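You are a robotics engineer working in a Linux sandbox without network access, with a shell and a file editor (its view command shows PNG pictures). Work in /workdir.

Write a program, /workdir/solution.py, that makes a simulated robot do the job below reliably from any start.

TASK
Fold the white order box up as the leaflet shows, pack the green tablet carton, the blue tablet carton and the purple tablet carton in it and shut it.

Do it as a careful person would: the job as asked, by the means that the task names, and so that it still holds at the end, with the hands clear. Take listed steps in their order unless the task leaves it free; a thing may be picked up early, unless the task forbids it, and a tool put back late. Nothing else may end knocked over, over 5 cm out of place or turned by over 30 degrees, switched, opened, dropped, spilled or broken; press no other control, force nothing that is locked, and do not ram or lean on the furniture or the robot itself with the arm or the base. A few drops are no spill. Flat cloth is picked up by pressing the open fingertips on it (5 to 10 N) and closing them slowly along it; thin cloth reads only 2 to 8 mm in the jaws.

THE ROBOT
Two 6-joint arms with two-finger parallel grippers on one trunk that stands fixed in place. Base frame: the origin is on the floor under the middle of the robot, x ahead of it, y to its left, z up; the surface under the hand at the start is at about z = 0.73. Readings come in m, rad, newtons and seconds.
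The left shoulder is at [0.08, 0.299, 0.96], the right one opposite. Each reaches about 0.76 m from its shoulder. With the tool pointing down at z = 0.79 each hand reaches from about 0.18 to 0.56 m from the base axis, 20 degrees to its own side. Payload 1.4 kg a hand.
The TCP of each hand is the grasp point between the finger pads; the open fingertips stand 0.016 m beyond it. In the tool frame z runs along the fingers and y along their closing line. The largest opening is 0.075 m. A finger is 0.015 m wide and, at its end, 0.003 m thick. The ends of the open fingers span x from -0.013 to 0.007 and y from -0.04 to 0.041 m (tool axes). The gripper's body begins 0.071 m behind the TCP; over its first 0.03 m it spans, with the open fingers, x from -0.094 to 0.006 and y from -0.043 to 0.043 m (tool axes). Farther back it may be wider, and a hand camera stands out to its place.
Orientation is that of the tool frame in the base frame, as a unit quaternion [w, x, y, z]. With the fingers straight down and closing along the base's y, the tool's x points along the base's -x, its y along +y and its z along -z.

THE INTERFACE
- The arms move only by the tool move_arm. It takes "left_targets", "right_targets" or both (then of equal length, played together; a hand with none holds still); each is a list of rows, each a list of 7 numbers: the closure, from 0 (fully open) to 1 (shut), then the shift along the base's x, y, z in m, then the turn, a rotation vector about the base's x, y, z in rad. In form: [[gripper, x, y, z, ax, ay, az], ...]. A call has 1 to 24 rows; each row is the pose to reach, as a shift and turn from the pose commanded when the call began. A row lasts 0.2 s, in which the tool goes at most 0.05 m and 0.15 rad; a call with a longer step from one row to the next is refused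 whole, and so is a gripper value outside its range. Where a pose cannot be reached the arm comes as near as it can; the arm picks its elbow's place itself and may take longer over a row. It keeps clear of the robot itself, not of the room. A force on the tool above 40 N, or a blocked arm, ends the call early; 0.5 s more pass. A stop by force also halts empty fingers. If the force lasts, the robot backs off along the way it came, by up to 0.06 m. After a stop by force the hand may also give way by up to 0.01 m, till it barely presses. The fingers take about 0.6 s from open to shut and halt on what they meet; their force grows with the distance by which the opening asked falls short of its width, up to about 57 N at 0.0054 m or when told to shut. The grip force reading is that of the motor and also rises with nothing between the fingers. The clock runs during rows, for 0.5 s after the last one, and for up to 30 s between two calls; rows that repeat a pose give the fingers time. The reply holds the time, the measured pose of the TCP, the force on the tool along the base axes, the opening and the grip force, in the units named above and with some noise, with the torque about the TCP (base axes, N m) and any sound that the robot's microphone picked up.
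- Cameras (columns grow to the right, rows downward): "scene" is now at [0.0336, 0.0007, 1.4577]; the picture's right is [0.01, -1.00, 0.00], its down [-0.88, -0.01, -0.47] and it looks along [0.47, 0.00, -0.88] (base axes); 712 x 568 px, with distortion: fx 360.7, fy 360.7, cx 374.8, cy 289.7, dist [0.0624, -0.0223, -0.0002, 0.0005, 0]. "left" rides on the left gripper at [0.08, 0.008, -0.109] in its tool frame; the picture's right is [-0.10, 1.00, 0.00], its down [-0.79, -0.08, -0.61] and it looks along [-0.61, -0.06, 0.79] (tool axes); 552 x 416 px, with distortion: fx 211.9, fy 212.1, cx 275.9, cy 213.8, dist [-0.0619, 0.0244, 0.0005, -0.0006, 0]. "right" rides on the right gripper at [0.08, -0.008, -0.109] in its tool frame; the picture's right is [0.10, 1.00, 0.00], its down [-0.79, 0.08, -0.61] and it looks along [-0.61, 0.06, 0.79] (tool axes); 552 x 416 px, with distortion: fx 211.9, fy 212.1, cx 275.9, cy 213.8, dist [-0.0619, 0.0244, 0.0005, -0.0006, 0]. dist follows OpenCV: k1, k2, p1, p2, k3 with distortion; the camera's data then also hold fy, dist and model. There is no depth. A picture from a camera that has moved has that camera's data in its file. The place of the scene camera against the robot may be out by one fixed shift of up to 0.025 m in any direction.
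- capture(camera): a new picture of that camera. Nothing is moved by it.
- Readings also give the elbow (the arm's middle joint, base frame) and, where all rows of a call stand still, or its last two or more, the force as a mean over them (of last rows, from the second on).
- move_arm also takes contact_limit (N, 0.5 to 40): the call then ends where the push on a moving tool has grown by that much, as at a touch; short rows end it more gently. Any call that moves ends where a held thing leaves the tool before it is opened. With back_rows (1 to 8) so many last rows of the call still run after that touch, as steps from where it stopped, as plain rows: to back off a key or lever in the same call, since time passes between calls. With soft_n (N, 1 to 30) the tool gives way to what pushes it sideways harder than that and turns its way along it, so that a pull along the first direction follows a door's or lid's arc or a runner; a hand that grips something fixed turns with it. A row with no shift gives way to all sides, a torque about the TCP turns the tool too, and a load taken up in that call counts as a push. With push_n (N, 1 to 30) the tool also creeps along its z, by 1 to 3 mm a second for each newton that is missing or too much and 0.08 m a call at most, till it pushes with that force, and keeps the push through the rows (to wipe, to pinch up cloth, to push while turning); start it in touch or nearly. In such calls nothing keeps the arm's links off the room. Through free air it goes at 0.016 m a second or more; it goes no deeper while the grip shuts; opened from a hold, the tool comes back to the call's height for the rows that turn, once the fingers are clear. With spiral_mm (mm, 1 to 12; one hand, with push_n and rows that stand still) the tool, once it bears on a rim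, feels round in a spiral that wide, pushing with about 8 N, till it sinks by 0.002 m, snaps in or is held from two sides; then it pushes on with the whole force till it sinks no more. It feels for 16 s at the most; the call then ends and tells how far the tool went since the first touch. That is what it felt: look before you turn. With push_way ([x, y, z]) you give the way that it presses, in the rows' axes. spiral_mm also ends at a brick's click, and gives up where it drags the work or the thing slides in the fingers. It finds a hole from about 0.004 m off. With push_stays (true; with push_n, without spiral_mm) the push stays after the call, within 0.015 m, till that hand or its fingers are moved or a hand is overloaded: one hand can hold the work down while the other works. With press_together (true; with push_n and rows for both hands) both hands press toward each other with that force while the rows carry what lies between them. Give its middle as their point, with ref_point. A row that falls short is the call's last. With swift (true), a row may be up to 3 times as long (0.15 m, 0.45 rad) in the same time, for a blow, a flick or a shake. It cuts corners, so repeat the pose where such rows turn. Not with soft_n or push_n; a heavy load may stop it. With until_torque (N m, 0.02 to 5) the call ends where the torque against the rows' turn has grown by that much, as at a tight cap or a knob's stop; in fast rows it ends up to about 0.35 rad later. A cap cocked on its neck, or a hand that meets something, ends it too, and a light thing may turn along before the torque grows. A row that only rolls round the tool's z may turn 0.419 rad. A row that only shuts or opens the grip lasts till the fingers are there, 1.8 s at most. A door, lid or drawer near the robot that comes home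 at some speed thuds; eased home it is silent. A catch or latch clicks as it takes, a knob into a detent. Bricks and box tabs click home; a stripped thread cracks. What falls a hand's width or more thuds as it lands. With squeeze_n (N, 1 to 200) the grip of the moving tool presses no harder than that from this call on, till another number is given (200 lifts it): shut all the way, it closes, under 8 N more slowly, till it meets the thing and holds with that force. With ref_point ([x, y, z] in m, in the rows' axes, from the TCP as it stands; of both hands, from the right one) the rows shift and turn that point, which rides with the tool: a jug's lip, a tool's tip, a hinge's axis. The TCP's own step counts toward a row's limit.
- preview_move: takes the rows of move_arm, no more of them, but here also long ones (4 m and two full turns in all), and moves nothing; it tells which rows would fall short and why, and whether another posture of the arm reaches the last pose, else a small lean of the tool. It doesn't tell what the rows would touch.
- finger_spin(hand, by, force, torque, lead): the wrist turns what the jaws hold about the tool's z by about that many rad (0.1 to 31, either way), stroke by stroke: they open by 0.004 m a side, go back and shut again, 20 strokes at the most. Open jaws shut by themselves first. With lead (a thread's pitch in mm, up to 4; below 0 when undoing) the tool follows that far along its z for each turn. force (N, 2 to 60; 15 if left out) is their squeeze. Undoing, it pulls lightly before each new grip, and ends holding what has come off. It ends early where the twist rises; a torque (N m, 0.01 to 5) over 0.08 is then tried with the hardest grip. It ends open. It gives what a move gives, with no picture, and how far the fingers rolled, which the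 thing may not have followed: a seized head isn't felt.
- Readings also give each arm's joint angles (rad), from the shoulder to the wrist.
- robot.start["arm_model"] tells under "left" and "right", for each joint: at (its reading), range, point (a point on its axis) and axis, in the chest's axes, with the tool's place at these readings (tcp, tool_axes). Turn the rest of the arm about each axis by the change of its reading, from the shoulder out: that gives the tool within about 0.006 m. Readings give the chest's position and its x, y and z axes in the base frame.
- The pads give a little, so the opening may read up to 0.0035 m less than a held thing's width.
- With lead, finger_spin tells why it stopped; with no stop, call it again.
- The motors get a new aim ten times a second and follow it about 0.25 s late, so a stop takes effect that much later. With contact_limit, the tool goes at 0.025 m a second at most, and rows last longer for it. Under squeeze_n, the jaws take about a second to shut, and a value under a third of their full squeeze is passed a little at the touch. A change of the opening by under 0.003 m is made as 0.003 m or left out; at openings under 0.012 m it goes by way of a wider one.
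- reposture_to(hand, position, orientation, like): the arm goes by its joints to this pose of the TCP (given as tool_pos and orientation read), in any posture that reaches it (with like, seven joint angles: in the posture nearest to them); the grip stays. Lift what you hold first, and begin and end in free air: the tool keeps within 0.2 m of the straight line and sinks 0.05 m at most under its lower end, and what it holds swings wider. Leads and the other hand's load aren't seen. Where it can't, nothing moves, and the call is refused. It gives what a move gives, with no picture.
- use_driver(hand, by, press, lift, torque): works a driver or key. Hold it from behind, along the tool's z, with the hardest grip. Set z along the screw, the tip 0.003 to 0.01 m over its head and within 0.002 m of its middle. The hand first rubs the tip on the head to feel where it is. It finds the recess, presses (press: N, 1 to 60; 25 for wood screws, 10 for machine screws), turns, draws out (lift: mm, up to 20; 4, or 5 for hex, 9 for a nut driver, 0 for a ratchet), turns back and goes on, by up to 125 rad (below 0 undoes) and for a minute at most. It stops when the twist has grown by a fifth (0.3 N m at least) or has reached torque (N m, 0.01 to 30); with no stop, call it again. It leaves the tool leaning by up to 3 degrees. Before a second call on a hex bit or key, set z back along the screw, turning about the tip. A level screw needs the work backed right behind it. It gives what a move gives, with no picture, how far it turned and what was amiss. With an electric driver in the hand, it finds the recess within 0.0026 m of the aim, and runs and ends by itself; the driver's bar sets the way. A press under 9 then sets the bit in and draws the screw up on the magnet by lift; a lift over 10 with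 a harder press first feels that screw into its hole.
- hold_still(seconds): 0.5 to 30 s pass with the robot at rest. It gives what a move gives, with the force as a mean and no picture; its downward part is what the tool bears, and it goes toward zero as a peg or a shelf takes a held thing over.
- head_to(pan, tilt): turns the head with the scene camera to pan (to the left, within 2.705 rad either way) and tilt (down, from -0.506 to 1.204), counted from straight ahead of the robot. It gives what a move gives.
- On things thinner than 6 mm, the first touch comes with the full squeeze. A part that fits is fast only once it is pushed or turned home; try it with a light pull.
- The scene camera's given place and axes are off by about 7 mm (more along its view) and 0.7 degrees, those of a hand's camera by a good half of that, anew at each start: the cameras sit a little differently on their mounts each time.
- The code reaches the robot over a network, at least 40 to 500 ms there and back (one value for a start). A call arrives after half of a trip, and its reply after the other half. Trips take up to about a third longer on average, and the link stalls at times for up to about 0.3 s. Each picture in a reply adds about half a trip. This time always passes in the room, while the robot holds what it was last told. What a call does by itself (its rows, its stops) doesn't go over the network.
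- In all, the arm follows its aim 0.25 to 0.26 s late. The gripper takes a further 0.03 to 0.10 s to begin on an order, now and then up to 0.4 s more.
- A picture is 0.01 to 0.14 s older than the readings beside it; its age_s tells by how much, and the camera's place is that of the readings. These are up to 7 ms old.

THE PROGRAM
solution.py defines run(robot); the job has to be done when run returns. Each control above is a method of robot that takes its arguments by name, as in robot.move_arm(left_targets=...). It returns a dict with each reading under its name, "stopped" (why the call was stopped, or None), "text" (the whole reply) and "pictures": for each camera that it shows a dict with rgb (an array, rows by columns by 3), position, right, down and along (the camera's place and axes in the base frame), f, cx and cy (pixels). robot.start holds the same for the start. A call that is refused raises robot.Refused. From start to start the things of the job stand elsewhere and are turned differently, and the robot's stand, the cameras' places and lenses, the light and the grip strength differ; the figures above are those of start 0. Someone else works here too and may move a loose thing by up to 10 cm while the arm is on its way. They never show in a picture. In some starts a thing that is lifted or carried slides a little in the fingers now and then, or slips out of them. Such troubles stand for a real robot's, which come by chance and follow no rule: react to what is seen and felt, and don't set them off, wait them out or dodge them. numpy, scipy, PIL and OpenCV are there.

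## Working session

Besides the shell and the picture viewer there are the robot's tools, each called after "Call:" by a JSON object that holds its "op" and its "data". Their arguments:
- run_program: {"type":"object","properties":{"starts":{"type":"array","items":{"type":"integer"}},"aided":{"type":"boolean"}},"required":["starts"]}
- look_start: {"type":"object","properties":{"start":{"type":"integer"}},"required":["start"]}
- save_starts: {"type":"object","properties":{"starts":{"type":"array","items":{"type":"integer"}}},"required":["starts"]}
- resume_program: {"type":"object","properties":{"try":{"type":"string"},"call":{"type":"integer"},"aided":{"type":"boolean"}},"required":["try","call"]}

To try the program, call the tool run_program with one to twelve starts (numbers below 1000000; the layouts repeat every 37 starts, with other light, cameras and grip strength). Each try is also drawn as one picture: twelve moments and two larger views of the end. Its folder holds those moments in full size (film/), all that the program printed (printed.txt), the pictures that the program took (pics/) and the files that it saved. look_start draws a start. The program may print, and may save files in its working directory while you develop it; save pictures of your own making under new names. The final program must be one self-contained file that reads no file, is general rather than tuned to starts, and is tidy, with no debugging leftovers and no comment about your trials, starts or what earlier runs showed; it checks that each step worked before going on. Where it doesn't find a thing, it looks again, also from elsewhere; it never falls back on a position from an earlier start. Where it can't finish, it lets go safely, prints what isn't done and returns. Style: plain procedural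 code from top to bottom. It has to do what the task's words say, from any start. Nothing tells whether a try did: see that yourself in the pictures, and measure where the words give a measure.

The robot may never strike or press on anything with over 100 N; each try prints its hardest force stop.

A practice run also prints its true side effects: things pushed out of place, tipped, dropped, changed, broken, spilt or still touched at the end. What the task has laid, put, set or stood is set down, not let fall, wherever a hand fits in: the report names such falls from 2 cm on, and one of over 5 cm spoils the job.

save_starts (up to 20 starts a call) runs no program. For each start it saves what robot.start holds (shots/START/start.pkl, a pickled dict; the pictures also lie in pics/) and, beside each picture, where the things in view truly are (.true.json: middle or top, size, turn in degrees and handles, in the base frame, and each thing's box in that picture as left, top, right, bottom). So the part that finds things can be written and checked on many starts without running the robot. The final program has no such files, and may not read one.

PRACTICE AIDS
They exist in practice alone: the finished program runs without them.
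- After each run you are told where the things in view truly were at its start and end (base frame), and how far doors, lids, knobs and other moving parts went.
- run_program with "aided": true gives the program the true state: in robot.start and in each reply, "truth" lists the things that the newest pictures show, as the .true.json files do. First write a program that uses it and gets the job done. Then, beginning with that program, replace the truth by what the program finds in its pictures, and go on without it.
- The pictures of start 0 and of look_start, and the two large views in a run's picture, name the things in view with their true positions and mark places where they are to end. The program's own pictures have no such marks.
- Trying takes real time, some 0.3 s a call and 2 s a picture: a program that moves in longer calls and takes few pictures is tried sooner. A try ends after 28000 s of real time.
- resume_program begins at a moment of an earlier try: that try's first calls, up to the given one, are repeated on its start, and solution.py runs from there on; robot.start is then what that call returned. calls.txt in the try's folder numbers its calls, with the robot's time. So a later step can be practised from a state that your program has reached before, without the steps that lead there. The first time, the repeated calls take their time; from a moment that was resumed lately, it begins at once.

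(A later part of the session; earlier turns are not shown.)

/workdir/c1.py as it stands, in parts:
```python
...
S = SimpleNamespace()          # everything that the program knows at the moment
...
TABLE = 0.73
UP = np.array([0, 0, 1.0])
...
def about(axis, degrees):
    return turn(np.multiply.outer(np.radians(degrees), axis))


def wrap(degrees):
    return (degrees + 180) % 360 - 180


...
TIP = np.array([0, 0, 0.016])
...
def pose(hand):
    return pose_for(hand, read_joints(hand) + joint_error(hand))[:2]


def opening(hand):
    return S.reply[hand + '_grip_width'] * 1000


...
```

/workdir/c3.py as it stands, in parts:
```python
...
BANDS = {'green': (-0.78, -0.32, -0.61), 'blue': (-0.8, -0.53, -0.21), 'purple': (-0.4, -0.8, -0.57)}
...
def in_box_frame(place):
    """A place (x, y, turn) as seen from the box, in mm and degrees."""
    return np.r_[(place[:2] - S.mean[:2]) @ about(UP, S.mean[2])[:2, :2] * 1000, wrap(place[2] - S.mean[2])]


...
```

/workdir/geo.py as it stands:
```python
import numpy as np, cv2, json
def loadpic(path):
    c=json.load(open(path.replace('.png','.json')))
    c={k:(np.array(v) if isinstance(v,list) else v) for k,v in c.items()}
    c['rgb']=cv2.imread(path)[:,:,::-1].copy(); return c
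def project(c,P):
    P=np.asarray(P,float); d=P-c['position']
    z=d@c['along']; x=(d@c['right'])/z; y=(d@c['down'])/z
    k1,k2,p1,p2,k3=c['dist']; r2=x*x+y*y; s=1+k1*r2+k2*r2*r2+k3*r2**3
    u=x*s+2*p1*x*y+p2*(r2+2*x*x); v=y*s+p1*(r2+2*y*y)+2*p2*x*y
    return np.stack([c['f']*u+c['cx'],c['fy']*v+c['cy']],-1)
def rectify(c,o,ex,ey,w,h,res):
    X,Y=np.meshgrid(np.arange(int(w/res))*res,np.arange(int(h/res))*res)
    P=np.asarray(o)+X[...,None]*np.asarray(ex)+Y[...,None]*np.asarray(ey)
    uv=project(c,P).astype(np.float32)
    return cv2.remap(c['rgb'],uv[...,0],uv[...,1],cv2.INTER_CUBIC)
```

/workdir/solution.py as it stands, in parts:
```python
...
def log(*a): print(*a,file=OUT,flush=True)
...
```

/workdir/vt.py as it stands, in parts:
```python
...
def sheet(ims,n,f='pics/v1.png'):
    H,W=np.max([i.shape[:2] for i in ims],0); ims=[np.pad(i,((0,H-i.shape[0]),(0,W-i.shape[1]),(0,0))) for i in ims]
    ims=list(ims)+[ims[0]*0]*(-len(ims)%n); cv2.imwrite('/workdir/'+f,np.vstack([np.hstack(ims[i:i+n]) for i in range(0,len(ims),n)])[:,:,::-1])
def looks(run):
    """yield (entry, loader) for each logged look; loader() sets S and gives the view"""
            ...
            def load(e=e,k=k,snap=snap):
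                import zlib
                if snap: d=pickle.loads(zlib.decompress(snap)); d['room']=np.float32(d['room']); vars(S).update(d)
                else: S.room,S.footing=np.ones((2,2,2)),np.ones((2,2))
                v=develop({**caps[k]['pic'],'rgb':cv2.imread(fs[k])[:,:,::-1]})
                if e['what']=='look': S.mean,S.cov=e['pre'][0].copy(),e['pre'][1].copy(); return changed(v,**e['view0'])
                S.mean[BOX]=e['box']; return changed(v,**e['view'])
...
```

```bash
cd /workdir && cat dev.py mk.py sm.sh lg.sh tl.py ed.py; cat mock.py | head -80
```

```text
import sys, pickle, time, traceback, zlib
np.set_printoptions(precision=4,suppress=True,linewidth=200,legacy='1.25')
OUT=open('log.txt','w'); LOG=[]; TRUTH={}; RESUME=None; UNTIL=99; SIMT=2400
#RES
AB=dict(zip(NAMES[1:],'Rs Ls Rfe Lfe Rbe Lbe fw wt iw bw lid Rw Lw fl'.split()))
def log(*a): print(*a,file=OUT,flush=True)
def tr(n): return tr('wall top')+tr('inner wall') if n=='hem' else round(TRUTH[n]['now']) if n in TRUTH else 0
def tangles(): return ' '.join(f'{a}{tr(n)}' for n,a in AB.items() if abs(tr(n))>1)
def note(*a): log('     ',*[f'{AB.get(x,x)}={tr(x)}' if isinstance(x,str) and (x in AB or x=='hem') else x for x in a])
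def front_truth(): return '%d/%d/%d S%d/%d E%d/%d'%tuple(tr(n) for n in('front wall','wall top','inner wall','right side','left side','right front ear','left front ear'))
def lid_truth():
    if not TRUTH: return ''
    S.robot.capture(camera='scene'); b=TRUTH['box']
    return ' '.join(f'{a}{tr(n)}' for n,a in AB.items() if a in('bw','lid','fl'))+' %s'%np.r_[(b['centre'][:2]-S.mean[:2])@about(UP,S.mean[2])[:2,:2]*1000,b['tilt']].round()
def carton_error(name,p):
    t=TRUTH.get(name+' tablet carton'); return np.r_[(p[:2]-t['centre'][:2])*1000,wrap(p[2]-t['yaw']),t['foot_top_z'][1]*1000-747].round() if t else p.round(3)
def snap(): return zlib.compress(pickle.dumps({k:({h:np.float16(x-x.max()) for h,x in v.items()} if k=='mount_score' else np.float16(np.minimum(v,.2)) if k=='room' else v) for k,v in vars(S).items() if k not in('robot','reply')}))
def mark(tag): LOG.append(dict(what='mark',tag=tag,t=S.reply['t'],call=S.robot.n,snap=snap(),truth=dict(TRUTH))); log('== MARK',tag,'call',S.robot.n,'t',round(S.reply['t']),S.mean[:3].round(2),tangles())
class Spy:
    def __init__(s,r): s.r=r; s.start=r.start; s.Refused=r.Refused; s.n=0; s.last=None; s.take(r.start)
    def take(s,r):
        for t in r.get('truth') or []: TRUTH[t['name'].replace('white order box','').strip() or 'box']=t
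    def __getattr__(s,name):
        def call(**k):
            if S.reply['t']>SIMT and not getattr(Spy,'late',0): Spy.late=1; raise KeyboardInterrupt('time')
            r=getattr(s.r,name)(**k); s.n+=1; s.take(r)
            LOG.append(dict(what=name,call=s.n,args=k,tr={n:tr(n) for n in AB},box=TRUTH.get('box'),**{a:b for a,b in r.items() if a not in('pictures','truth')}))
            if name=='capture': LOG[-1]['pic']={a:b for a,b in r['pictures'][k['camera']].items() if a!='rgb'}
            if name=='move_arm':
                extra=[l[:150] for l in r['text'].split('\n') if not l.startswith(('stops so far','stopped','t:','left_','right_','chest','head','left joints','right joints'))]
                msg=((r['stopped'] or '')[:90],extra)
                if (msg[0] and 'left the tool' not in msg[0] or extra) and str(msg)[:50]!=s.last: log('   !!',s.n,[f.name for f in traceback.extract_stack() if f.name not in('call','go')][-1],*msg)
                s.last=str(msg)[:50]
            return r
        return call
_cf=command_for
def command_for(hand,w):
    q=joints_for(hand,w.p,w.R)-joint_error(hand)
    if joint_margin(q)<-.03 and getattr(Spy,'warned',-99)<S.robot.n-15: Spy.warned=S.robot.n; log('   RANGE',S.robot.n,hand,q.round(2))
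    return _cf(hand,w)
_look=look
def look(view,*a,**k):
    pre=(S.mean.copy(),S.cov.copy()); v0={x:getattr(view,x) for x in('at','R','pivot','link','camera')}; v=_look(view,*a,**k); b=TRUTH.get('box')
    err='' if not b else '%s'%np.r_[(S.mean[:2]-b['centre'][:2])*1000,wrap(S.mean[2]-b['yaw'])].round(); un=a[0] if a and a[0] else {}
    log('  look',S.robot.n,view.camera[0],'q%.2f'%S.quality,err or S.mean[:3].round(3),' '.join(f'{s}{angle(n):.0f}'+(f'/{tr(n)}' if b else '') for n,s in AB.items() if n in un or ('hem' in un and s in('wt','iw')) or (b and abs(angle(n)-tr(n))>7)))
    LOG.append(dict(what='look',call=S.robot.n,a=a,k=k,pre=pre,post=S.mean.copy(),q=S.quality,view0=v0,view=v and {x:getattr(v,x) for x in('at','R','pivot')},truth=dict(TRUTH)))
    return v
_fc=find_carton
def find_carton(view,*a):
    r=_fc(view,*a); LOG.append(dict(what='carton',call=S.robot.n,a=a,view={x:getattr(view,x) for x in('at','R','pivot','camera')},box=S.mean[BOX].copy(),r=r,q=S.quality,truth=dict(TRUTH))); return r
def stages():
    return [lambda: keep_trying(get_bearings,3,'bearings'), lambda: for_each_carton(park), lambda: work_through(flap_ways('right side', 'left side'),'sides'),
            lambda: work_through(ear_ways(),'ears'), lambda: work_through(flap_ways('wall top') + upright_ways(),'hem'), lambda: work_through(front_ways(),'front'),
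            lambda: work_through(flap_ways('right lid wing', 'left lid wing', 'lid flap'),'wings'), lambda: for_each_carton(pack),
            lambda: keep_trying(shut_box,20,'lid')]
def run(robot):
    wake(Spy(robot)); first=0
    global RESUME,SIMT
    if RESUME:
        RESUME=RESUME[min(RESUME,key=lambda t:abs(t-robot.start['t']))]; SIMT+=robot.start['t']
        d=pickle.loads(zlib.decompress(RESUME[0])); d['mount_score']={h:np.float64(x) for h,x in d['mount_score'].items()}; d['room']=np.float32(d['room']); vars(S).update(d); S.robot.n=RESUME[1]; TRUTH.update({**RESUME[2],**TRUTH}); first=RESUME[3]+1
    try:
        for i,f in enumerate(stages()):
            if first<=i<=UNTIL: f(); mark(i)
    except BaseException: log('Error '+' < '.join(f'{f.name}:{f.lineno}' for f in traceback.extract_tb(sys.exc_info()[2])[::-1][:6])+' '+repr(sys.exc_info()[1])[:200])
    finally: log('END',S.reply['t'],tangles()); pickle.dump(LOG,open('log.pkl','wb'))
import os,sys,pickle,py_compile,glob
# mk.py UNTIL SIMT [try stage]... -> builds solution.py (dev); embeds the states at those marks (picked by robot time) and prints the call numbers
s=''.join(open(f).read() for f in sorted(glob.glob('c[0-9].py'))+['dev.py']+os.environ.get('X','').split()).replace('UNTIL=99; SIMT=2400',f'UNTIL={sys.argv[1]}; SIMT={sys.argv[2]}')
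R={}
for t,st in zip(sys.argv[3::2],sys.argv[4::2]):
    d=glob.glob('runs/'+t)[0]; m=[r for r in pickle.load(open(d+'/log.pkl','rb')) if r['what']=='mark' and str(r['tag'])==st][-1]
    R[m['t']]=(m['snap'],m['call'],m['truth'],m['tag']); print('resume',d,'call',m['call'],'t',m['t'])
if R: s=s.replace('#RES','RESUME='+repr(R))
open('solution.py','w').write(s); py_compile.compile('solution.py',doraise=True)
#!/bin/bash
# sm.sh RUN : one line per start + lid notes
for d in runs/$1_start*; do echo "## ${d#runs/} $(grep MARK $d/log.txt | awk '{printf "%s ",$7}') $(grep -E '^END' $d/log.txt | sed -E 's/Rs[0-9]+ Ls.*fw/fw/') $(grep -E '^Error' $d/log.txt | sed -E 's/.*(Stuck|Keyb)/\1/' | cut -c1-70)"; [ -n "$2" ] && { grep 'MARK 7' $d/log.txt | grep -oE 'Rw.*' | tr '\n' '|'; awk '/MARK 7/{on=1} on' $d/log.txt | grep -E "^ +(over|ready|bent|steered|stop|down|pressed|bands|!!)" | head -$2 | sed -E 's/^ *//; s/  */ /g; s/\. / /g; s/\.\]/]/; s/\[ /[/; s/ lid/\//; s/ fl/\//; s/bw//' | cut -c1-60 | tr '\n' '|'; echo; }; done
#!/bin/bash
# lg.sh run from_mark to_mark [exclude regex] [maxchars]
for d in $(ls -d runs/$1 2>/dev/null || ls -d runs/$1*); do echo "## $d"; awk -v a="$2" -v b="$3" 'BEGIN{on=(a<0)} {if(on)print} /^== MARK/{if($3==a)on=1; if($3==b)on=0}' $d/log.txt | grep -Ev "${4:-zzzz}" | cut -c1-130 | sed 's/ side//; s/^ *//; s/stopped in row//; s/the force on the tool passed its limit.*/FORCE/; s/the held thing left the tool/LEFT/; s/; the comman.*//; s/  */ /g; s/\. / /g; s/\.\]/]/g; s/\[ /[/g; s/-0 /0 /g; s/^look/L/; s/q0\./q/; s/tight travel/TT/; s/'"'"'//g; s/ $//' | tr '\n' '|' | head -c ${5:-4000}; echo; done
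# tl.py RUN [n]: fingertip trace of the lid tuck
from vt import *
def trace(run,n=14,skip=0):
    L=pickle.load(open(f'runs/{run}/log.pkl','rb')); on=not any(e['what']=='mark' and e['tag']==7 for e in L); k=0; print('##',run); res=[]
    for i,e in enumerate(L):
        if e['what']=='mark' and e['tag']==7: on=True
        if e['what']=='look': S.mean=e['post']
        if not on or e['what']!='move_arm' or not hasattr(S,'mean'): continue
        S.reply=e; side=1 if abs(wrap(S.mean[2]))>90 else -1; w='right' if side>0 else 'left'
        fr=crease_frame(S.mean[:3],(0,0),(0,1),-side)
        f,r=fingertip(w,fr,-1),fingertip(w,fr,1); h=fingertip(other(w),fr,0)
        nx=L[i+1] if i+1<len(L) and L[i+1]['what']=='capture' else None
        if abs(r[0]-20)<65 and 35<r[1]<150 and -75<f[0]<30 and h[1]<50 and h[0]<-35 and w+'_targets' in e['args']:
            t=nx and nx['tr']; res.append('%d f%4d%4d r%4d%4d h%4d%3d w%d G%d F%s %s'%(e['call'],*f,*r,*h,opening(w),e[w+'_grasp_force'],(np.array(e[w+'_contact_force'])@about(UP,S.mean[2]))[1:].round().astype(int),'' if not t else '%d/%d/%d'%(t['back wall'],t['lid'],t['lid flap'])))
    print('\n'.join(res[skip:skip+n]))
if __name__=='__main__':
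    for r in sys.argv[2:]: trace(r,int(sys.argv[1]))
def sub(f,a,b,n=1):
    s=open(f).read(); assert s.count(a)>=1,(f,a); open(f,'w').write(s.replace(a,b) if n==0 else s.replace(a,b,n))
def between(f,a,b,new):
    s=open(f).read(); i=s.index(a); j=s.index(b,i) if b else len(s); open(f,'w').write(s[:i]+new+s[j:])
# mock.py RUNDIR [stage] : kinematic dry run of solution.py from that run's mark (vision replaced by guesses); stage -1 = from the start with run 058's picture
import sys,pickle,json,glob,os,time,numpy as np,geo
from types import SimpleNamespace as NS
from scipy.spatial.transform import Rotation as Rot
d=os.path.abspath(glob.glob('runs/'+sys.argv[1])[0]); stage=int(sys.argv[2]); n=int(d.split('start')[1])%37; st=pickle.load(open(f'shots/{n}/start.pkl','rb')); L=pickle.load(open(d+'/log.pkl','rb'))
tr=[r for r in L if r['what']=='look'][-1 if stage<0 else 0]['truth']
if stage>=0:
    m=[r for r in L if r['what']=='mark' and r['tag']==stage][-1]; st.update([r for r in L if r.get('call')==m['call'] and 'left_tool_pos' in r or r['what'] in('move_arm','hold_still') and r['call']<=m['call']][-1]); st['t']=0; [st.pop(k,0) for k in('what','call','args','tr','box')]
class Robot:
    class Refused(Exception): pass
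    start=st; r=dict(st); calls=0; held=dict(left=0,right=0)
    def move_arm(s,**k):
        S=G['S']; s.r=dict(s.r,stopped=None,text='t:'); s.calls+=1
        for h in('left','right'):
            rows=k.get(h+'_targets')
            if not rows: continue
            A=np.vstack([np.zeros(7),rows]); assert len(rows)<=24 and A[:,0].min()>=0 and A[:,0].max()<=1 and np.isfinite(A).all()
            assert np.linalg.norm(np.diff(A[:,1:4],axis=0),axis=1).max()<=.05,'long step'
            assert (Rot.from_rotvec(A[1:,4:])*Rot.from_rotvec(A[:-1,4:]).inv()).magnitude().max()<=.15,'long turn'
            q=S.last_q[h]; p,R=G['pose_for'](h,q)[:2]
            if G['joint_margin'](q)<0.02: G['log']('MOCK out of range',h,q.round(2),[f.name for f in G['traceback'].extract_stack()][-6:-3])
            if .075*(1-A[-1,0])>s.held[h]: s.held[h]=0
            s.r[h+'_tool_pos']=list(p); s.r[h+'_orientation']=list(np.roll(Rot.from_matrix(R).as_quat(),1)); s.r[h+'_grip_width']=max(s.held[h],.075*(1-A[-1,0])); n=len(rows)
        s.r['t']=round(s.r['t']+n*.2+.7,1); return s.r
    def capture(s,camera): return dict(pictures=st['pictures'])
    def hold_still(s,seconds): s.r=dict(s.r,t=s.r['t']+seconds); return s.r
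    def head_to(s,**k): return s.r
def fake(view,unsure=None,reach=.03,turns=None):
    S=G['S']; S.quality=1
    if reach>.2 and not S.done: b=tr['box']; S.mean[:3]=[*b['centre'][:2],b['yaw']]
    for name,(lo,hi) in (unsure or {}).items():
        S.mean[G['FOLD'][name]]=G['FLAPS'][name][5]+14 if name in G['FLAPS'] and hi==105 else 88 if 'ear' in name or lo>40 else 30
    return view
def carton(view,name,place,reach,swing=0):
    G['S'].quality=1; t=tr.get(name+' tablet carton'); return place if reach<.2 else t and np.r_[t['centre'][:2],t['yaw']]
def grip(h,w,f):
    G['S'].clicks+=1; R.held[h]=.0386 if f==25 else .0025; G['go'](h,G['changed'](w,jaws=0)); return R.held[h]*1000
def survey(view):
    r=[r for r in L if r['what']=='picture'][-1]; v=G['changed'](G['develop'](geo.loadpic(sorted(glob.glob(d+'/pics/*scene.png'))[-1])),**r['view']); real(v)
    S=G['S']; S.room[G['GROUND'][...,1]<-.44]=.1
os.makedirs('/tmp/mock/'+str(n),exist_ok=True); os.chdir('/tmp/mock/'+str(n)); G={}; exec(compile(open('/workdir/solution.py').read(),'solution.py','exec'),G); real=G['survey']
G.update(cartons_show=lambda v:False,locate=lambda v:NS(score=G['lid_fold']()),_look=fake,picture=lambda c:NS(at=0,R=0,pivot=0,link=0,camera=c),_fc=carton,grip=grip,survey=survey,UNTIL=99,SIMT=3000,lid_truth=lambda:'',RESUME={0:(m['snap'],0,{},stage)} if stage>=0 else None)
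t0=time.time(); R=Robot(); G['run'](R); t=open('log.txt').read()
print(os.path.basename(d),'ERR' if 'Error' in t else 'ok',t.count('MOCK')+t.count('RANGE'),'warn',t.count(' leg '),'legs',R.calls,'calls',round(R.r['t']),'s cpu',round(time.time()-t0))
keys=sys.argv[3].split(',') if len(sys.argv)>3 else ['MOCK','Error','RANGE','tight']
print('|'.join([' '.join(l.split())[:200] for l in t.split('\n') if any(k in l for k in keys)])[:3500])
```

```bash
cd /workdir && ./sm.sh 068 13 && python3 tl.py 12 068_start0 068_start4 068_start10 068_start25 068_start6 068_start7
```

```text
## 068_start0 50 157 357 552 679 771 1034 1240  END 1900.8 fw89 wt93 iw86 bw52 lid45 Rw95 Lw89 fl80 KeyboardInterrupt('time')
Rw98 Lw97 fl64|over 91/30/64 [-5 -9 0]|stop -3 45|ready 91/51/64 [-5 -9 0]|bent 83/70/118 [-5 -9 0]|steered 12 84/76/121 [-5 -9 0]|ready 91/32/114 [-5 -9 0]|bent 64/50/120 [-5 -16 0]|steered 48 69/52/79 [-5 -16 0]|ready 90/9/76 [-5 -16 0]|bent 54/35/83 [-6 -47 0]|steered 37 56/48/95 [-6 -47 0]|bands 284|over 75/48/76 [-5 -9 0]|
## 068_start10 44 146 309 475 566 687 914 1100  END 1901.0 fw89 wt87 iw92 bw50 lid25 Rw89 Lw91 fl75 KeyboardInterrupt('time')
Rw97 Lw97 fl51|over 91/30/52 [3 -4 0]|stop 2 40|ready 91/51/53 [2 -4 0]|bent 84/74/89 [2 -3 0]|steered 13 85/77/88 [2 -3 0]|ready 85/63/89 [3 -2 0]|bent 84/75/57 [4 0 0]|steered 31 84/76/56 [4 1 0]|ready 86/71/52 [4 1 0]|bent 84/72/52 [4 1 0]|steered 48 84/76/51 [4 1 0]|bands 369|over 68/57/51 [1 -0 0]|
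## 068_start12 48 173 328 504 583 698 890 1066 1180  END 1179.7 fw89 wt81 iw98 bw87 lid95 Rw92 Lw90 fl85 
Rw95 Lw96 fl59|over 91/31/59 [2 -6 0]|stop 1 42|ready 91/52/60 [2 -6 0]|bent 84/74/110 [2 -4 0]|steered 8 86/84/108 [2 -4 0]|down 42|pressed 91/93/87 [2 -4 0]|bands 0|
## 068_start13 44 199 379 568 691 782 937 1059 1165  END 1164.7 fw89 wt87 iw94 bw87 lid96 Rw92 Lw89 fl82 
Rw95 Lw99 fl53|over 91/27/56 [2 -12 0]|stop 1 42|ready 91/49/60 [2 -12 0]|bent 84/72/111 [2 -12 0]|steered 3 85/81/111 [2 -12 0]|down 41|pressed 88/95/82 [2 -12 0]|bands 0|
## 068_start23 44 120 284 428 558 667 901  END 1128.1 fw89 wt86 iw93 Rw99 Lw97 fl51 Stuck("the blue carton couldn't be moved")

## 068_start25 48 116 430 559 677 785 974 1108 1393  END 1393.0 fw89 wt95 iw84 bw87 lid92 Rw87 Lw89 fl87 
Rw90 Lw96 fl50|over 91/32/56 [1 -1 0]|stop -2 40|ready 91/57/50 [1 -1 0]|bent 84/75/67 [0 1 0]|steered 27 84/75/66 [0 1 0]|ready 85/75/50 [0 1 0]|bent 84/76/48 [-1 4 0]|steered 33 84/76/47 [0 4 0]|ready 87/71/47 [0 4 0]|bent 84/76/48 [-1 5 0]|steered 34 84/76/47 [0 5 0]|bands 221|over 65/60/50 [2 -1 0]|
## 068_start26 48 157 361 544 652 753 972 1169 1280  END 1280.4 fw89 wt83 iw96 bw89 lid95 Rw94 Lw90 fl84 
Rw97 Lw98 fl58|over 91/27/58 [-5 -1 0]|stop 2 40|ready 91/50/60 [-5 -1 0]|bent 84/74/108 [-5 -1 0]|steered 6 86/82/108 [-5 -1 0]|down 42|pressed 91/93/86 [-5 -1 0]|bands 0|
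## 068_start4 46 73 246 418 494 605 817 1002  END 1901.0 fw91 wt91 iw88 bw67 lid60 Rw90 Lw87 fl117 KeyboardInterrupt('time')
Rw96 Lw91 fl56|over 91/32/56 [-6 -3 0]|stop 0 43|ready 91/54/58 [-6 -3 0]|bent 85/77/88 [-6 -2 0]|steered 3 86/82/100 [-6 -2 0]|down 51|pressed 88/80/94 [-6 -2 0]|bands 308|over 62/63/56 [-7 1 0]|stop 23 -1|stop -4 42|ready 66/63/67 [-7 2 0]|bent 60/65/126 [-7 1 0]|
## 068_start6 54 163 386 569 702 821 1046 1251 1408  END 1408.5 fw89 wt89 iw92 bw87 lid96 Rw98 Lw88 fl81 
Rw100 Lw90 fl51|over 91/29/52 [8 -3 0]|stop 1 41|ready 91/50/55 [8 -3 0]|bent 84/74/99 [8 -3 0]|steered 2 86/83/99 [8 -3 0]|down 41|pressed 91/93/85 [8 -3 0]|bands 0|
## 068_start7 45 231 416 550 668 781 1004 1141 1260  END 1259.9 fw89 wt88 iw91 bw89 lid95 Rw91 Lw91 fl84 
Rw100 Lw94 fl51|over 91/30/51 [-10 -5 0]|stop 0 43|ready 91/51/52 [-10 -5 0]|bent 82/68/107 [-10 -5 0]|steered 6 84/77/110 [-10 -5 0]|down 41|pressed 91/93/86 [-10 -6 0]|bands 0|
## 068_start0
723 f -33 113 r   5  93 h -50 44 w44 G0 F[2 1] 
724 f -51  98 r  12  74 h -50 44 w67 G0 F[1 3] 91/51/64
726 f -46  82 r  14  68 h -50 44 w63 G0 F[0 4] 
727 f -35  71 r  18  66 h -50 44 w54 G1 F[-1  2] 
728 f -30  65 r  14  67 h -50 44 w45 G1 F[-1  2] 83/70/118
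730 f -31  55 r  14  63 h -50 44 w45 G2 F[-2  4] 
731 f -31  49 r  12  59 h -49 44 w45 G1 F[-1  4] 84/76/121
733 f -27  87 r  36  66 h -49 43 w67 G4 F[2 5] 91/32/114
735 f -20  79 r  37  66 h -48 46 w59 G2 F[1 2] 
737 f -24  78 r  34  67 h -51 41 w59 G2 F[4 3] 
738 f  -6  69 r  45  67 h -49 44 w51 G2 F[-1  2] 
740 f  -7  69 r  44  67 h -52 41 w51 G2 F[1 2] 
## 068_start4
675 f -35 111 r   4  91 h -52 43 w44 G0 F[1 2] 
676 f -52  94 r  10  72 h -52 43 w67 G0 F[1 3] 91/54/58
678 f -45  76 r  15  63 h -52 43 w62 G1 F[-1  3] 
679 f -42  69 r  11  63 h -52 43 w53 G1 F[-2  4] 
680 f -41  63 r   5  64 h -51 43 w46 G2 F[-3  5] 85/77/88
682 f -41  51 r   1  57 h -51 43 w43 G2 F[-3  6] 
683 f -41  46 r   4  56 h -51 43 w47 G1 F[-3  6] 86/82/100
685 f -53  70 r  19  51 h -51 43 w74 G0 F[ 1 10] 
718 f  -8 111 r  31  92 h -47 41 w44 G1 F[6 5] 
719 f -27 102 r  37  82 h -47 41 w68 G0 F[ 5 10] 66/63/67
721 f -17  84 r  43  75 h -47 41 w61 G2 F[3 9] 
722 f   6  64 r  60  66 h -45 44 w53 G1 F[0 1] 
## 068_start10
742 f -36 118 r   2  96 h -53 39 w44 G0 F[0 1] 
743 f -54 103 r   9  78 h -53 39 w68 G0 F[1 3] 91/51/53
745 f -49  87 r  11  71 h -53 39 w63 G1 F[0 3] 
746 f -42  76 r  10  69 h -53 39 w53 G1 F[-1  2] 
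747 f -40  68 r   5  68 h -52 39 w46 G2 F[-3  2] 84/74/89
749 f -43  60 r   2  64 h -52 39 w46 G2 F[-2  3] 
750 f -44  57 r   0  64 h -52 39 w45 G1 F[-2  5] 85/77/88
752 f -38  87 r  26  64 h -52 39 w68 G5 F[2 4] 85/63/89
754 f -39  84 r  19  68 h -52 39 w60 G1 F[-1  2] 
755 f -36  80 r  14  71 h -52 39 w52 G2 F[-3  3] 
756 f -35  77 r   9  75 h -51 39 w44 G2 F[-3  3] 84/75/57
758 f -34  76 r   6  81 h -51 39 w41 G1 F[-2  9] 
## 068_start25
762 f -36 114 r   2  93 h -50 40 w44 G0 F[1 2] 
763 f -57 100 r   6  75 h -50 40 w68 G0 F[2 2] 91/57/50
765 f -50  82 r  10  67 h -50 40 w63 G0 F[0 2] 
766 f -43  75 r  10  69 h -50 40 w54 G1 F[-1  4] 
767 f -40  74 r   5  74 h -49 40 w45 G1 F[-2  7] 84/75/67
769 f -42  73 r   3  78 h -49 40 w45 G0 F[-1 10] 
770 f -43  71 r   1  79 h -49 39 w45 G0 F[-3 14] 84/75/66
772 f -42  85 r  20  61 h -49 39 w67 G0 F[0 2] 85/75/50
774 f -40  80 r  18  65 h -49 39 w60 G0 F[0 2] 
775 f -36  79 r  15  71 h -49 39 w52 G1 F[-1  5] 
776 f -34  79 r   9  77 h -48 40 w44 G1 F[-2  7] 84/76/48
778 f -34  78 r   6  84 h -48 39 w41 G0 F[-1 13] 
## 068_start6
665 f -35 116 r   3  95 h -53 40 w43 G0 F[1 2] 
666 f -53 101 r   9  77 h -52 40 w67 G0 F[1 3] 91/50/55
668 f -48  83 r  13  69 h -52 40 w62 G0 F[0 4] 
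669 f -41  73 r  12  67 h -52 40 w54 G2 F[-2  2] 
670 f -39  64 r   6  65 h -52 40 w45 G2 F[-3  2] 84/74/99
672 f -42  52 r   3  58 h -52 40 w45 G2 F[-3  2] 
673 f -42  45 r   2  54 h -52 40 w45 G2 F[-3  3] 86/83/99
675 f -50  59 r  21  41 h -52 40 w74 G0 F[2 8] 
## 068_start7
785 f -38 118 r   0  97 h -52 43 w44 G0 F[1 1] 
786 f -56 101 r   6  77 h -52 43 w68 G0 F[1 2] 91/51/52
788 f -52  87 r   8  72 h -52 43 w63 G0 F[-1  3] 
789 f -40  77 r  13  70 h -52 43 w54 G1 F[-2  3] 
790 f -36  71 r   9  72 h -52 43 w45 G2 F[-1  3] 82/68/107
792 f -39  58 r   5  64 h -52 43 w45 G1 F[-2  2] 
793 f -40  51 r   4  60 h -52 43 w45 G1 F[-2  4] 84/77/110
795 f -54  59 r  18  40 h -52 42 w74 G0 F[ 2 11] 
```

```bash
cd /workdir && ./lg.sh 068_start23 6 9 "zzz" 2500; cat > tc.py <<'E'
# tc.py RUN: carton places in the box (true), per look
from vt import *
import glob
def inb(t,b):
    R=about(UP,b['yaw'])[:2,:2]; p=(np.array(t['centre'][:2])-b['centre'][:2])@R*1000
    return '%4d%4d%4d z%d'%(*p,wrap(2*(t['yaw']-b['yaw']-90))/2,t['foot_top_z'][1]*1000-730)
for d in sorted(sum([glob.glob(f'runs/{r}_start*') for r in sys.argv[1:]],[])):
    L=pickle.load(open(d+'/log.pkl','rb')); on=False; out=[]
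    for e in L:
        if e['what']=='mark' and e['tag']==6: on=True
        if e['what']=='mark' and e['tag']==7:
            on=False; T=e['truth']; out.append('END '+' '.join(n[0]+inb(T[n+' tablet carton'],T['box']) for n in BANDS))
        if on and e['what']=='carton' and e['r'] is not None:
            S.mean=e['box']; x=in_box_frame(e['r'])
            if abs(x[0])<90 and abs(x[1])<60: T=e['truth']; out.append('%s seen%4d%4d true%s'%(e['a'][0][0],x[0],x[1],inb(T[e['a'][0]+' tablet carton'],T['box'])))
    if out: print(d[5:],' | '.join(out))
E
python3 tc.py 068 066 | sed 's/  */ /g'
```

```text
## runs/068_start23
way (right, 50, -1) [0.33]|carton green q82 [-18 -8 -1 0]|grip 38.8|carry at 66|L 553 r q81 [-14 -8 -1]|L 561 r q80 [-12 -9 -1]|carton green q67 [-15 -8 -1 3]|draw blue right [0.51 -0.31 -187 ] 0.33 0.23 [0.69 0 -0.72]|carton blue q83 [-11 -9 -2 0]|carton blue q53 False|draw blue right [0.52 -0.3 -187 ] 0.21 0.33 [0.34 0 -0.94]|carton blue q83 [-13 -7 -1 0]|carton blue q83 [-14 -10 -1 0]|draw blue right [0.49 -0.31 -183 ] 0.08 0.41 [0.07 -0.12 -0.99]|carton blue q85 [-15 -6 0 0]|carton blue q84 [-15 -9 0 0]|way (right, 0, 1) [0.27]|carton blue q82 [-17 -8 1 0]|grip 38.8|carry at 66|L 620 r q67 [-14 -10 -1]|L 628 r q72 [-15 -10 -2]|carton blue q65 False|plan blue carton 18 [0.36 -0.17 511.13] legs 1|leg right right 1 [0.36 -0.17 151.13]|L 639 r q76 [-15 -10 -1]|grip 2.4|L 649 r q74 [-17 -10 -1]|way (right, 0, 1) [0.39]|carton blue q53 [-7 7 -4 43]|plan blue carton 17 [0.33 -0.21 151.86] legs 1|leg right left -1 [0.33 -0.21 151.86]|L 655 r q75 [-16 -9 -1]|grip 2.4|L 663 r q70 [-17 -10 -1]|way (right, 0, 1) [0.45]|carton blue q67 [-13 -1 0 43]|plan blue carton 18 [0.31 -0.27 167.35] legs 1|leg right left -1 [0.31 -0.27 167.35]|L 669 r q70 [-17 -9 -1]|grip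 2.4|L 677 r q71 [-19 -11 -1]|way (right, 0, 1) [0.39]|carton blue q70 [-12 -4 -9 43]|Error keep_trying:1204 < for_each_carton:1914 < <lambda>:2031 < run:2041 Stuck("the blue carton couldnt be moved")|END 1128.1 Rs90 Ls91 Rfe90 Lfe90 Rbe92 Lbe86 fw89 wt86 iw93 Rw99 Lw97 fl51|
066_start1 g seen 53 -9 true 50 -6 -3 z20 | b seen 2 6 true 0 3 0 z20 | p seen -46 2 true -46 3 -2 z20 | END g 48 -7 -3 z20 b 2 3 -1 z20 p -46 3 -2 z20
066_start11 g seen -2 7 true -1 5 -1 z20 | b seen -45 -8 true -39 -5 0 z37 | p seen 41 0 true 39 4 0 z20 | END g -2 5 -1 z20 b -42 -4 -1 z36 p 39 4 0 z20
066_start15 g seen 47 -4 true 47 -1 1 z20 | b seen -6 4 true -5 5 0 z20 | p seen -52 0 true -51 -3 0 z20 | END g 48 -2 0 z20 b 0 6 1 z20 p -51 -3 0 z20
066_start3 g seen -44 7 true -42 8 0 z20 | b seen -1 8 true 0 4 0 z20 | p seen 55 5 true 50 3 -1 z20 | END g -52 7 -1 z20 b -1 4 1 z20 p 50 3 -1 z20
066_start9 g seen 48 3 true 50 -2 1 z20 | b seen 0 0 true 1 0 -4 z20 | p seen -45 2 true -44 3 -1 z20 | END g 51 -2 0 z20 b 7 1 0 z20 p -44 3 -1 z20
068_start0 g seen 46 0 true 47 0 -1 z20 | b seen 3 6 true 3 3 1 z20 | p seen -47 5 true -47 4 1 z20 | END g 52 1 -1 z20 b 3 3 1 z20 p -47 4 1 z20
068_start10 g seen 52 6 true 49 6 1 z20 | b seen 0 5 true 0 2 0 z20 | p seen -50 7 true -50 5 0 z20 | END g 51 7 0 z20 b 1 3 0 z20 p -50 5 0 z20
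068_start12 g seen -53 4 true -50 3 1 z20 | b seen 60 4 true 53 5 0 z20 | b seen 52 0 true 54 4 0 z20 | p seen 0 2 true -1 4 -2 z20 | END g -54 3 1 z20 b 54 4 0 z20 p -1 4 -2 z20
068_start13 g seen -49 3 true -50 4 -1 z20 | b seen 0 4 true 0 4 -1 z20 | p seen 51 6 true 52 6 0 z20 | END g -50 4 -1 z20 b 0 4 -1 z20 p 52 6 0 z20
068_start23 g seen 52 5 true 49 4 -2 z20 | b seen -15 -27 true 3 -21 6 z63 | b seen 1 -39 true 2 -20 1 z60 | b seen 3 -28 true 2 -18 0 z60 | b seen -1 -26 true 3 -18 0 z60
068_start25 g seen -53 3 true -49 3 0 z20 | b seen 2 3 true 4 2 0 z20 | p seen 53 5 true 52 2 -1 z20 | END g -49 2 0 z20 b -2 1 0 z20 p 52 2 -1 z20
068_start26 g seen -47 4 true -49 5 1 z20 | b seen 2 8 true 1 5 0 z20 | p seen 53 9 true 51 10 0 z20 | END g -49 3 1 z20 b 1 4 0 z20 p 51 10 0 z20
068_start4 g seen -55 8 true -49 14 1 z20 | b seen -6 3 true -3 6 1 z20 | p seen 52 5 true 50 6 -1 z20 | END g -61 15 0 z20 b -4 4 0 z20 p 50 6 -1 z20
068_start6 g seen 51 0 true 50 2 0 z20 | b seen 2 3 true 1 3 0 z20 | p seen -48 0 true -47 0 -1 z20 | END g 54 2 0 z20 b 3 3 0 z20 p -47 0 -1 z20
068_start7 g seen -48 9 true -49 9 1 z20 | b seen -5 6 true -2 4 1 z20 | p seen 46 9 true 45 9 1 z20 | END g -54 10 2 z20 b -4 4 1 z20 p 45 9 1 z20
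```

```bash
cd /workdir && cat vt.py | head -60; ls runs/068_start23/pics | tail -30 | tr '\n' ' '; python3 - <<'E'
import pickle
L=pickle.load(open('/workdir/runs/068_start23/log.pkl','rb'))
print([e['call'] for e in L if e['what']=='capture'][-22:])
E
```

```text
import numpy as np, cv2, pickle, json, glob, os, sys, time
np.set_printoptions(precision=4,suppress=True,linewidth=200)
for _f in sorted(glob.glob('/workdir/c[0-9].py')): exec(compile(open(_f).read(),_f,'exec'))
import geo
def truthb(T):
    b=T['box']; return np.array([*b['centre'][:2],b['yaw']]+[T[n]['now'] if n in T else 0 for n in NAMES[1:]])
def draw(v,b,up=1):
    im=cv2.resize(np.uint8(np.clip(v.rgb-6,0,255)),None,fx=up,fy=up,interpolation=cv2.INTER_CUBIC); e=contour(v,b); w,m=agreement(v,b)
    for i in np.flatnonzero(w>0):
        cv2.circle(im,tuple(((e.uv[i]+.5)*up*16-8).astype(int).tolist()),14,(0,160,0) if m[i]>.5 else (255,0,0),-1,cv2.LINE_AA,4)
    return im
def sheet(ims,n,f='pics/v1.png'):
    H,W=np.max([i.shape[:2] for i in ims],0); ims=[np.pad(i,((0,H-i.shape[0]),(0,W-i.shape[1]),(0,0))) for i in ims]
    ims=list(ims)+[ims[0]*0]*(-len(ims)%n); cv2.imwrite('/workdir/'+f,np.vstack([np.hstack(ims[i:i+n]) for i in range(0,len(ims),n)])[:,:,::-1])
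def looks(run):
    """yield (entry, loader) for each logged look; loader() sets S and gives the view"""
    L=pickle.load(open(f'/workdir/runs/{run}/log.pkl','rb')); fs=sorted(glob.glob(f'/workdir/runs/{run}/pics/*.png'),key=lambda f:int(os.path.basename(f).split('_')[0]))
    caps=[e for e in L if e['what']=='capture']; fs=fs[len(fs)-len(caps):]; k=-1; snap=None; out=[]
    for e in L:
        if e['what']=='capture': k+=1
        if e['what']=='mark': snap=e['snap']
        if e['what'] in('look','carton'):
            def load(e=e,k=k,snap=snap):
                import zlib
                if snap: d=pickle.loads(zlib.decompress(snap)); d['room']=np.float32(d['room']); vars(S).update(d)
                else: S.room,S.footing=np.ones((2,2,2)),np.ones((2,2))
                v=develop({**caps[k]['pic'],'rgb':cv2.imread(fs[k])[:,:,::-1]})
                if e['what']=='look': S.mean,S.cov=e['pre'][0].copy(),e['pre'][1].copy(); return changed(v,**e['view0'])
                S.mean[BOX]=e['box']; return changed(v,**e['view'])
            out.append((e,load))
    return out
661_right.json 661_right.png 664_right.json 664_right.png 676_right.json 676_right.png 684_right.json 684_right.png 687_right.json 687_right.png 691_scene.json 691_scene.png 695_right.json 695_right.png 705_right.json 705_right.png 708_right.json 708_right.png 711_right.json 711_right.png 719_right.json 719_right.png 722_right.json 722_right.png 725_right.json 725_right.png 734_right.json 734_right.png 737_right.json 737_right.png [564, 568, 578, 581, 585, 594, 597, 606, 609, 620, 628, 631, 635, 639, 649, 652, 655, 663, 666, 669, 677, 680]
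```

```bash
cd /workdir && rm -f pics/v1.png && python3 - <<'E'
from vt import *
ims=[]
for run,calls in (('068_start23',(553,609,620,631)),):
    for e,load in looks(run):
        if e['call'] in calls and (not ims or e['call']!=last):
            v=load(); last=e['call']; ims.append(np.uint8(np.clip(v.rgb-6,0,255)))
print(len(ims)); sheet(ims,2)
E
```

```text
4
```

View /workdir/pics/v1.png

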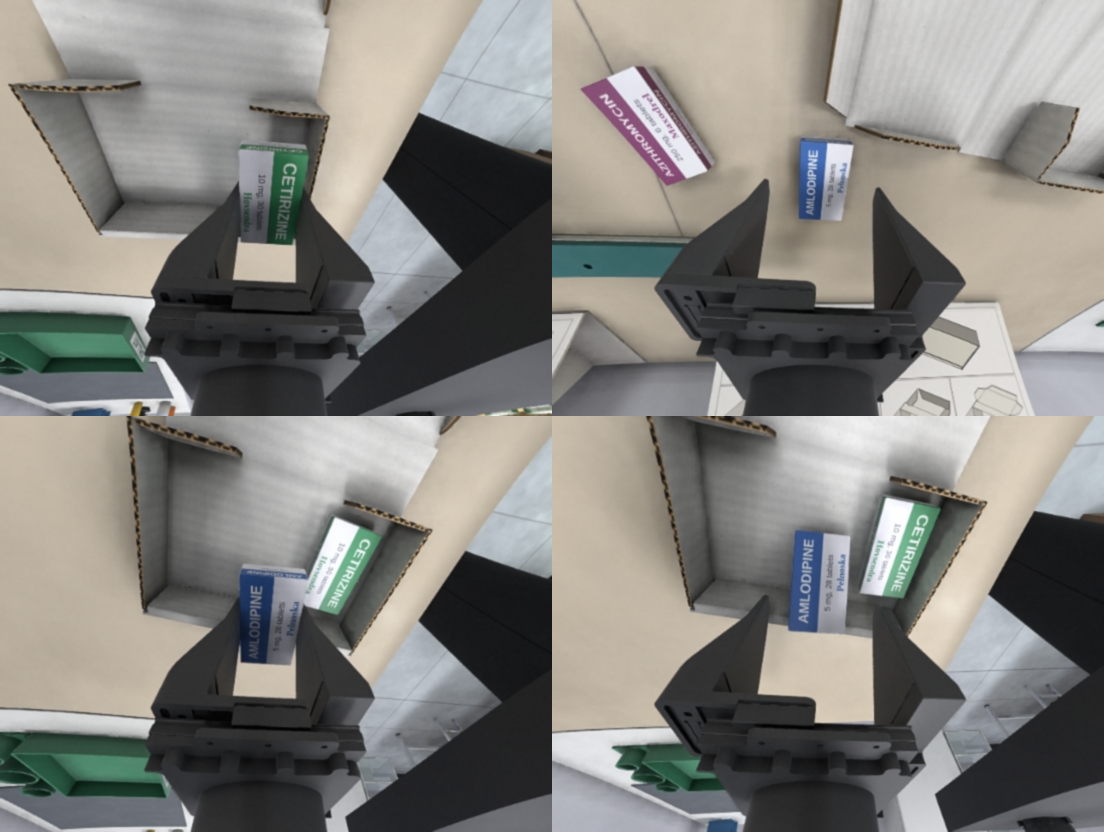

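```bash
cd /workdir && python3 - <<'E'
from vt import *
L=pickle.load(open('runs/068_start23/log.pkl','rb'))
for e in L:
    if e['what']=='look': S.mean=e['post']
    if e['what']=='move_arm' and (609<e['call']<629 or 553<e['call']<560):
        S.reply=e; p,R=pose('right'); t=p+R@TIP; x=in_box_frame(np.r_[t[:2],0]); print(e['call'],x[:2].round(),round((t[2]-TABLE)*1000),round(opening('right'),1),np.round(e['right_contact_force']),e['stopped'],len(e['args'].get('right_targets',[])),e['text'].count('heard'))
    if e['what']=='look' and 600<e['call']<632: print('  look',e['call'],e['truth']['box']['centre'],e['truth']['blue tablet carton']['centre'],e['truth']['blue tablet carton'].get('tilt'))
E
```

```text
554 [42. -9.] 58 38.8 [-1. -1.  0.] None 1 0
555 [60.  6.] 13 38.8 [ 1. -1.  0.] None 2 0
556 [50.  2.] 16 38.8 [-0. -1. -1.] None 1 0
557 [58. 10.] 18 38.8 [ 1.  1. -0.] None 1 0
558 [50.  4.] 7 38.8 [-0. -0.  0.] None 2 0
559 [53.  7.] 60 74.6 [ 0.  1. -1.] None 7 0
610 [-77. 255.] 15 59.7 [-0. -0.  1.] None 3 0
611 [-76. 256.] 18 59.7 [-1. -1. -1.] None 1 0
612 [-80. 260.] 22 59.7 [-0. -1. -1.] None 1 0
613 [-77. 260.] -3 59.7 [1. 0. 2.] None 3 0
614 [-78. 261.] -3 38.9 [-0.  0.  5.] None 1 0
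616 [-81. 260.] 29 38.8 [ 0. -0. -2.] None 3 0
617 [-1. 16.] 54 38.8 [ 3.  2. -1.] None 24 0
618 [3. 5.] 49 38.8 [ 0.  0. -0.] None 2 0
  look 620 [0.415, -0.072, 0.732] [0.414, -0.042, 0.787] 3
621 [-0. 10.] 47 38.8 [2. 3. 1.] None 3 0
622 [2. 8.] 39 39.3 [-2. -1. 15.] None 2 0
623 [ 1. 10.] 20 38.8 [-2. -1. 10.] None 1 0
624 [-2. 13.] 20 38.8 [2. 0. 5.] None 1 0
625 [-1. 12.] 17 38.8 [-0. -1. 15.] None 2 0
626 [-2. -1.] 60 74.6 [ 0.  0. -1.] None 8 0
  look 628 [0.419, -0.1, 0.732] [0.42, -0.078, 0.763] 41
```

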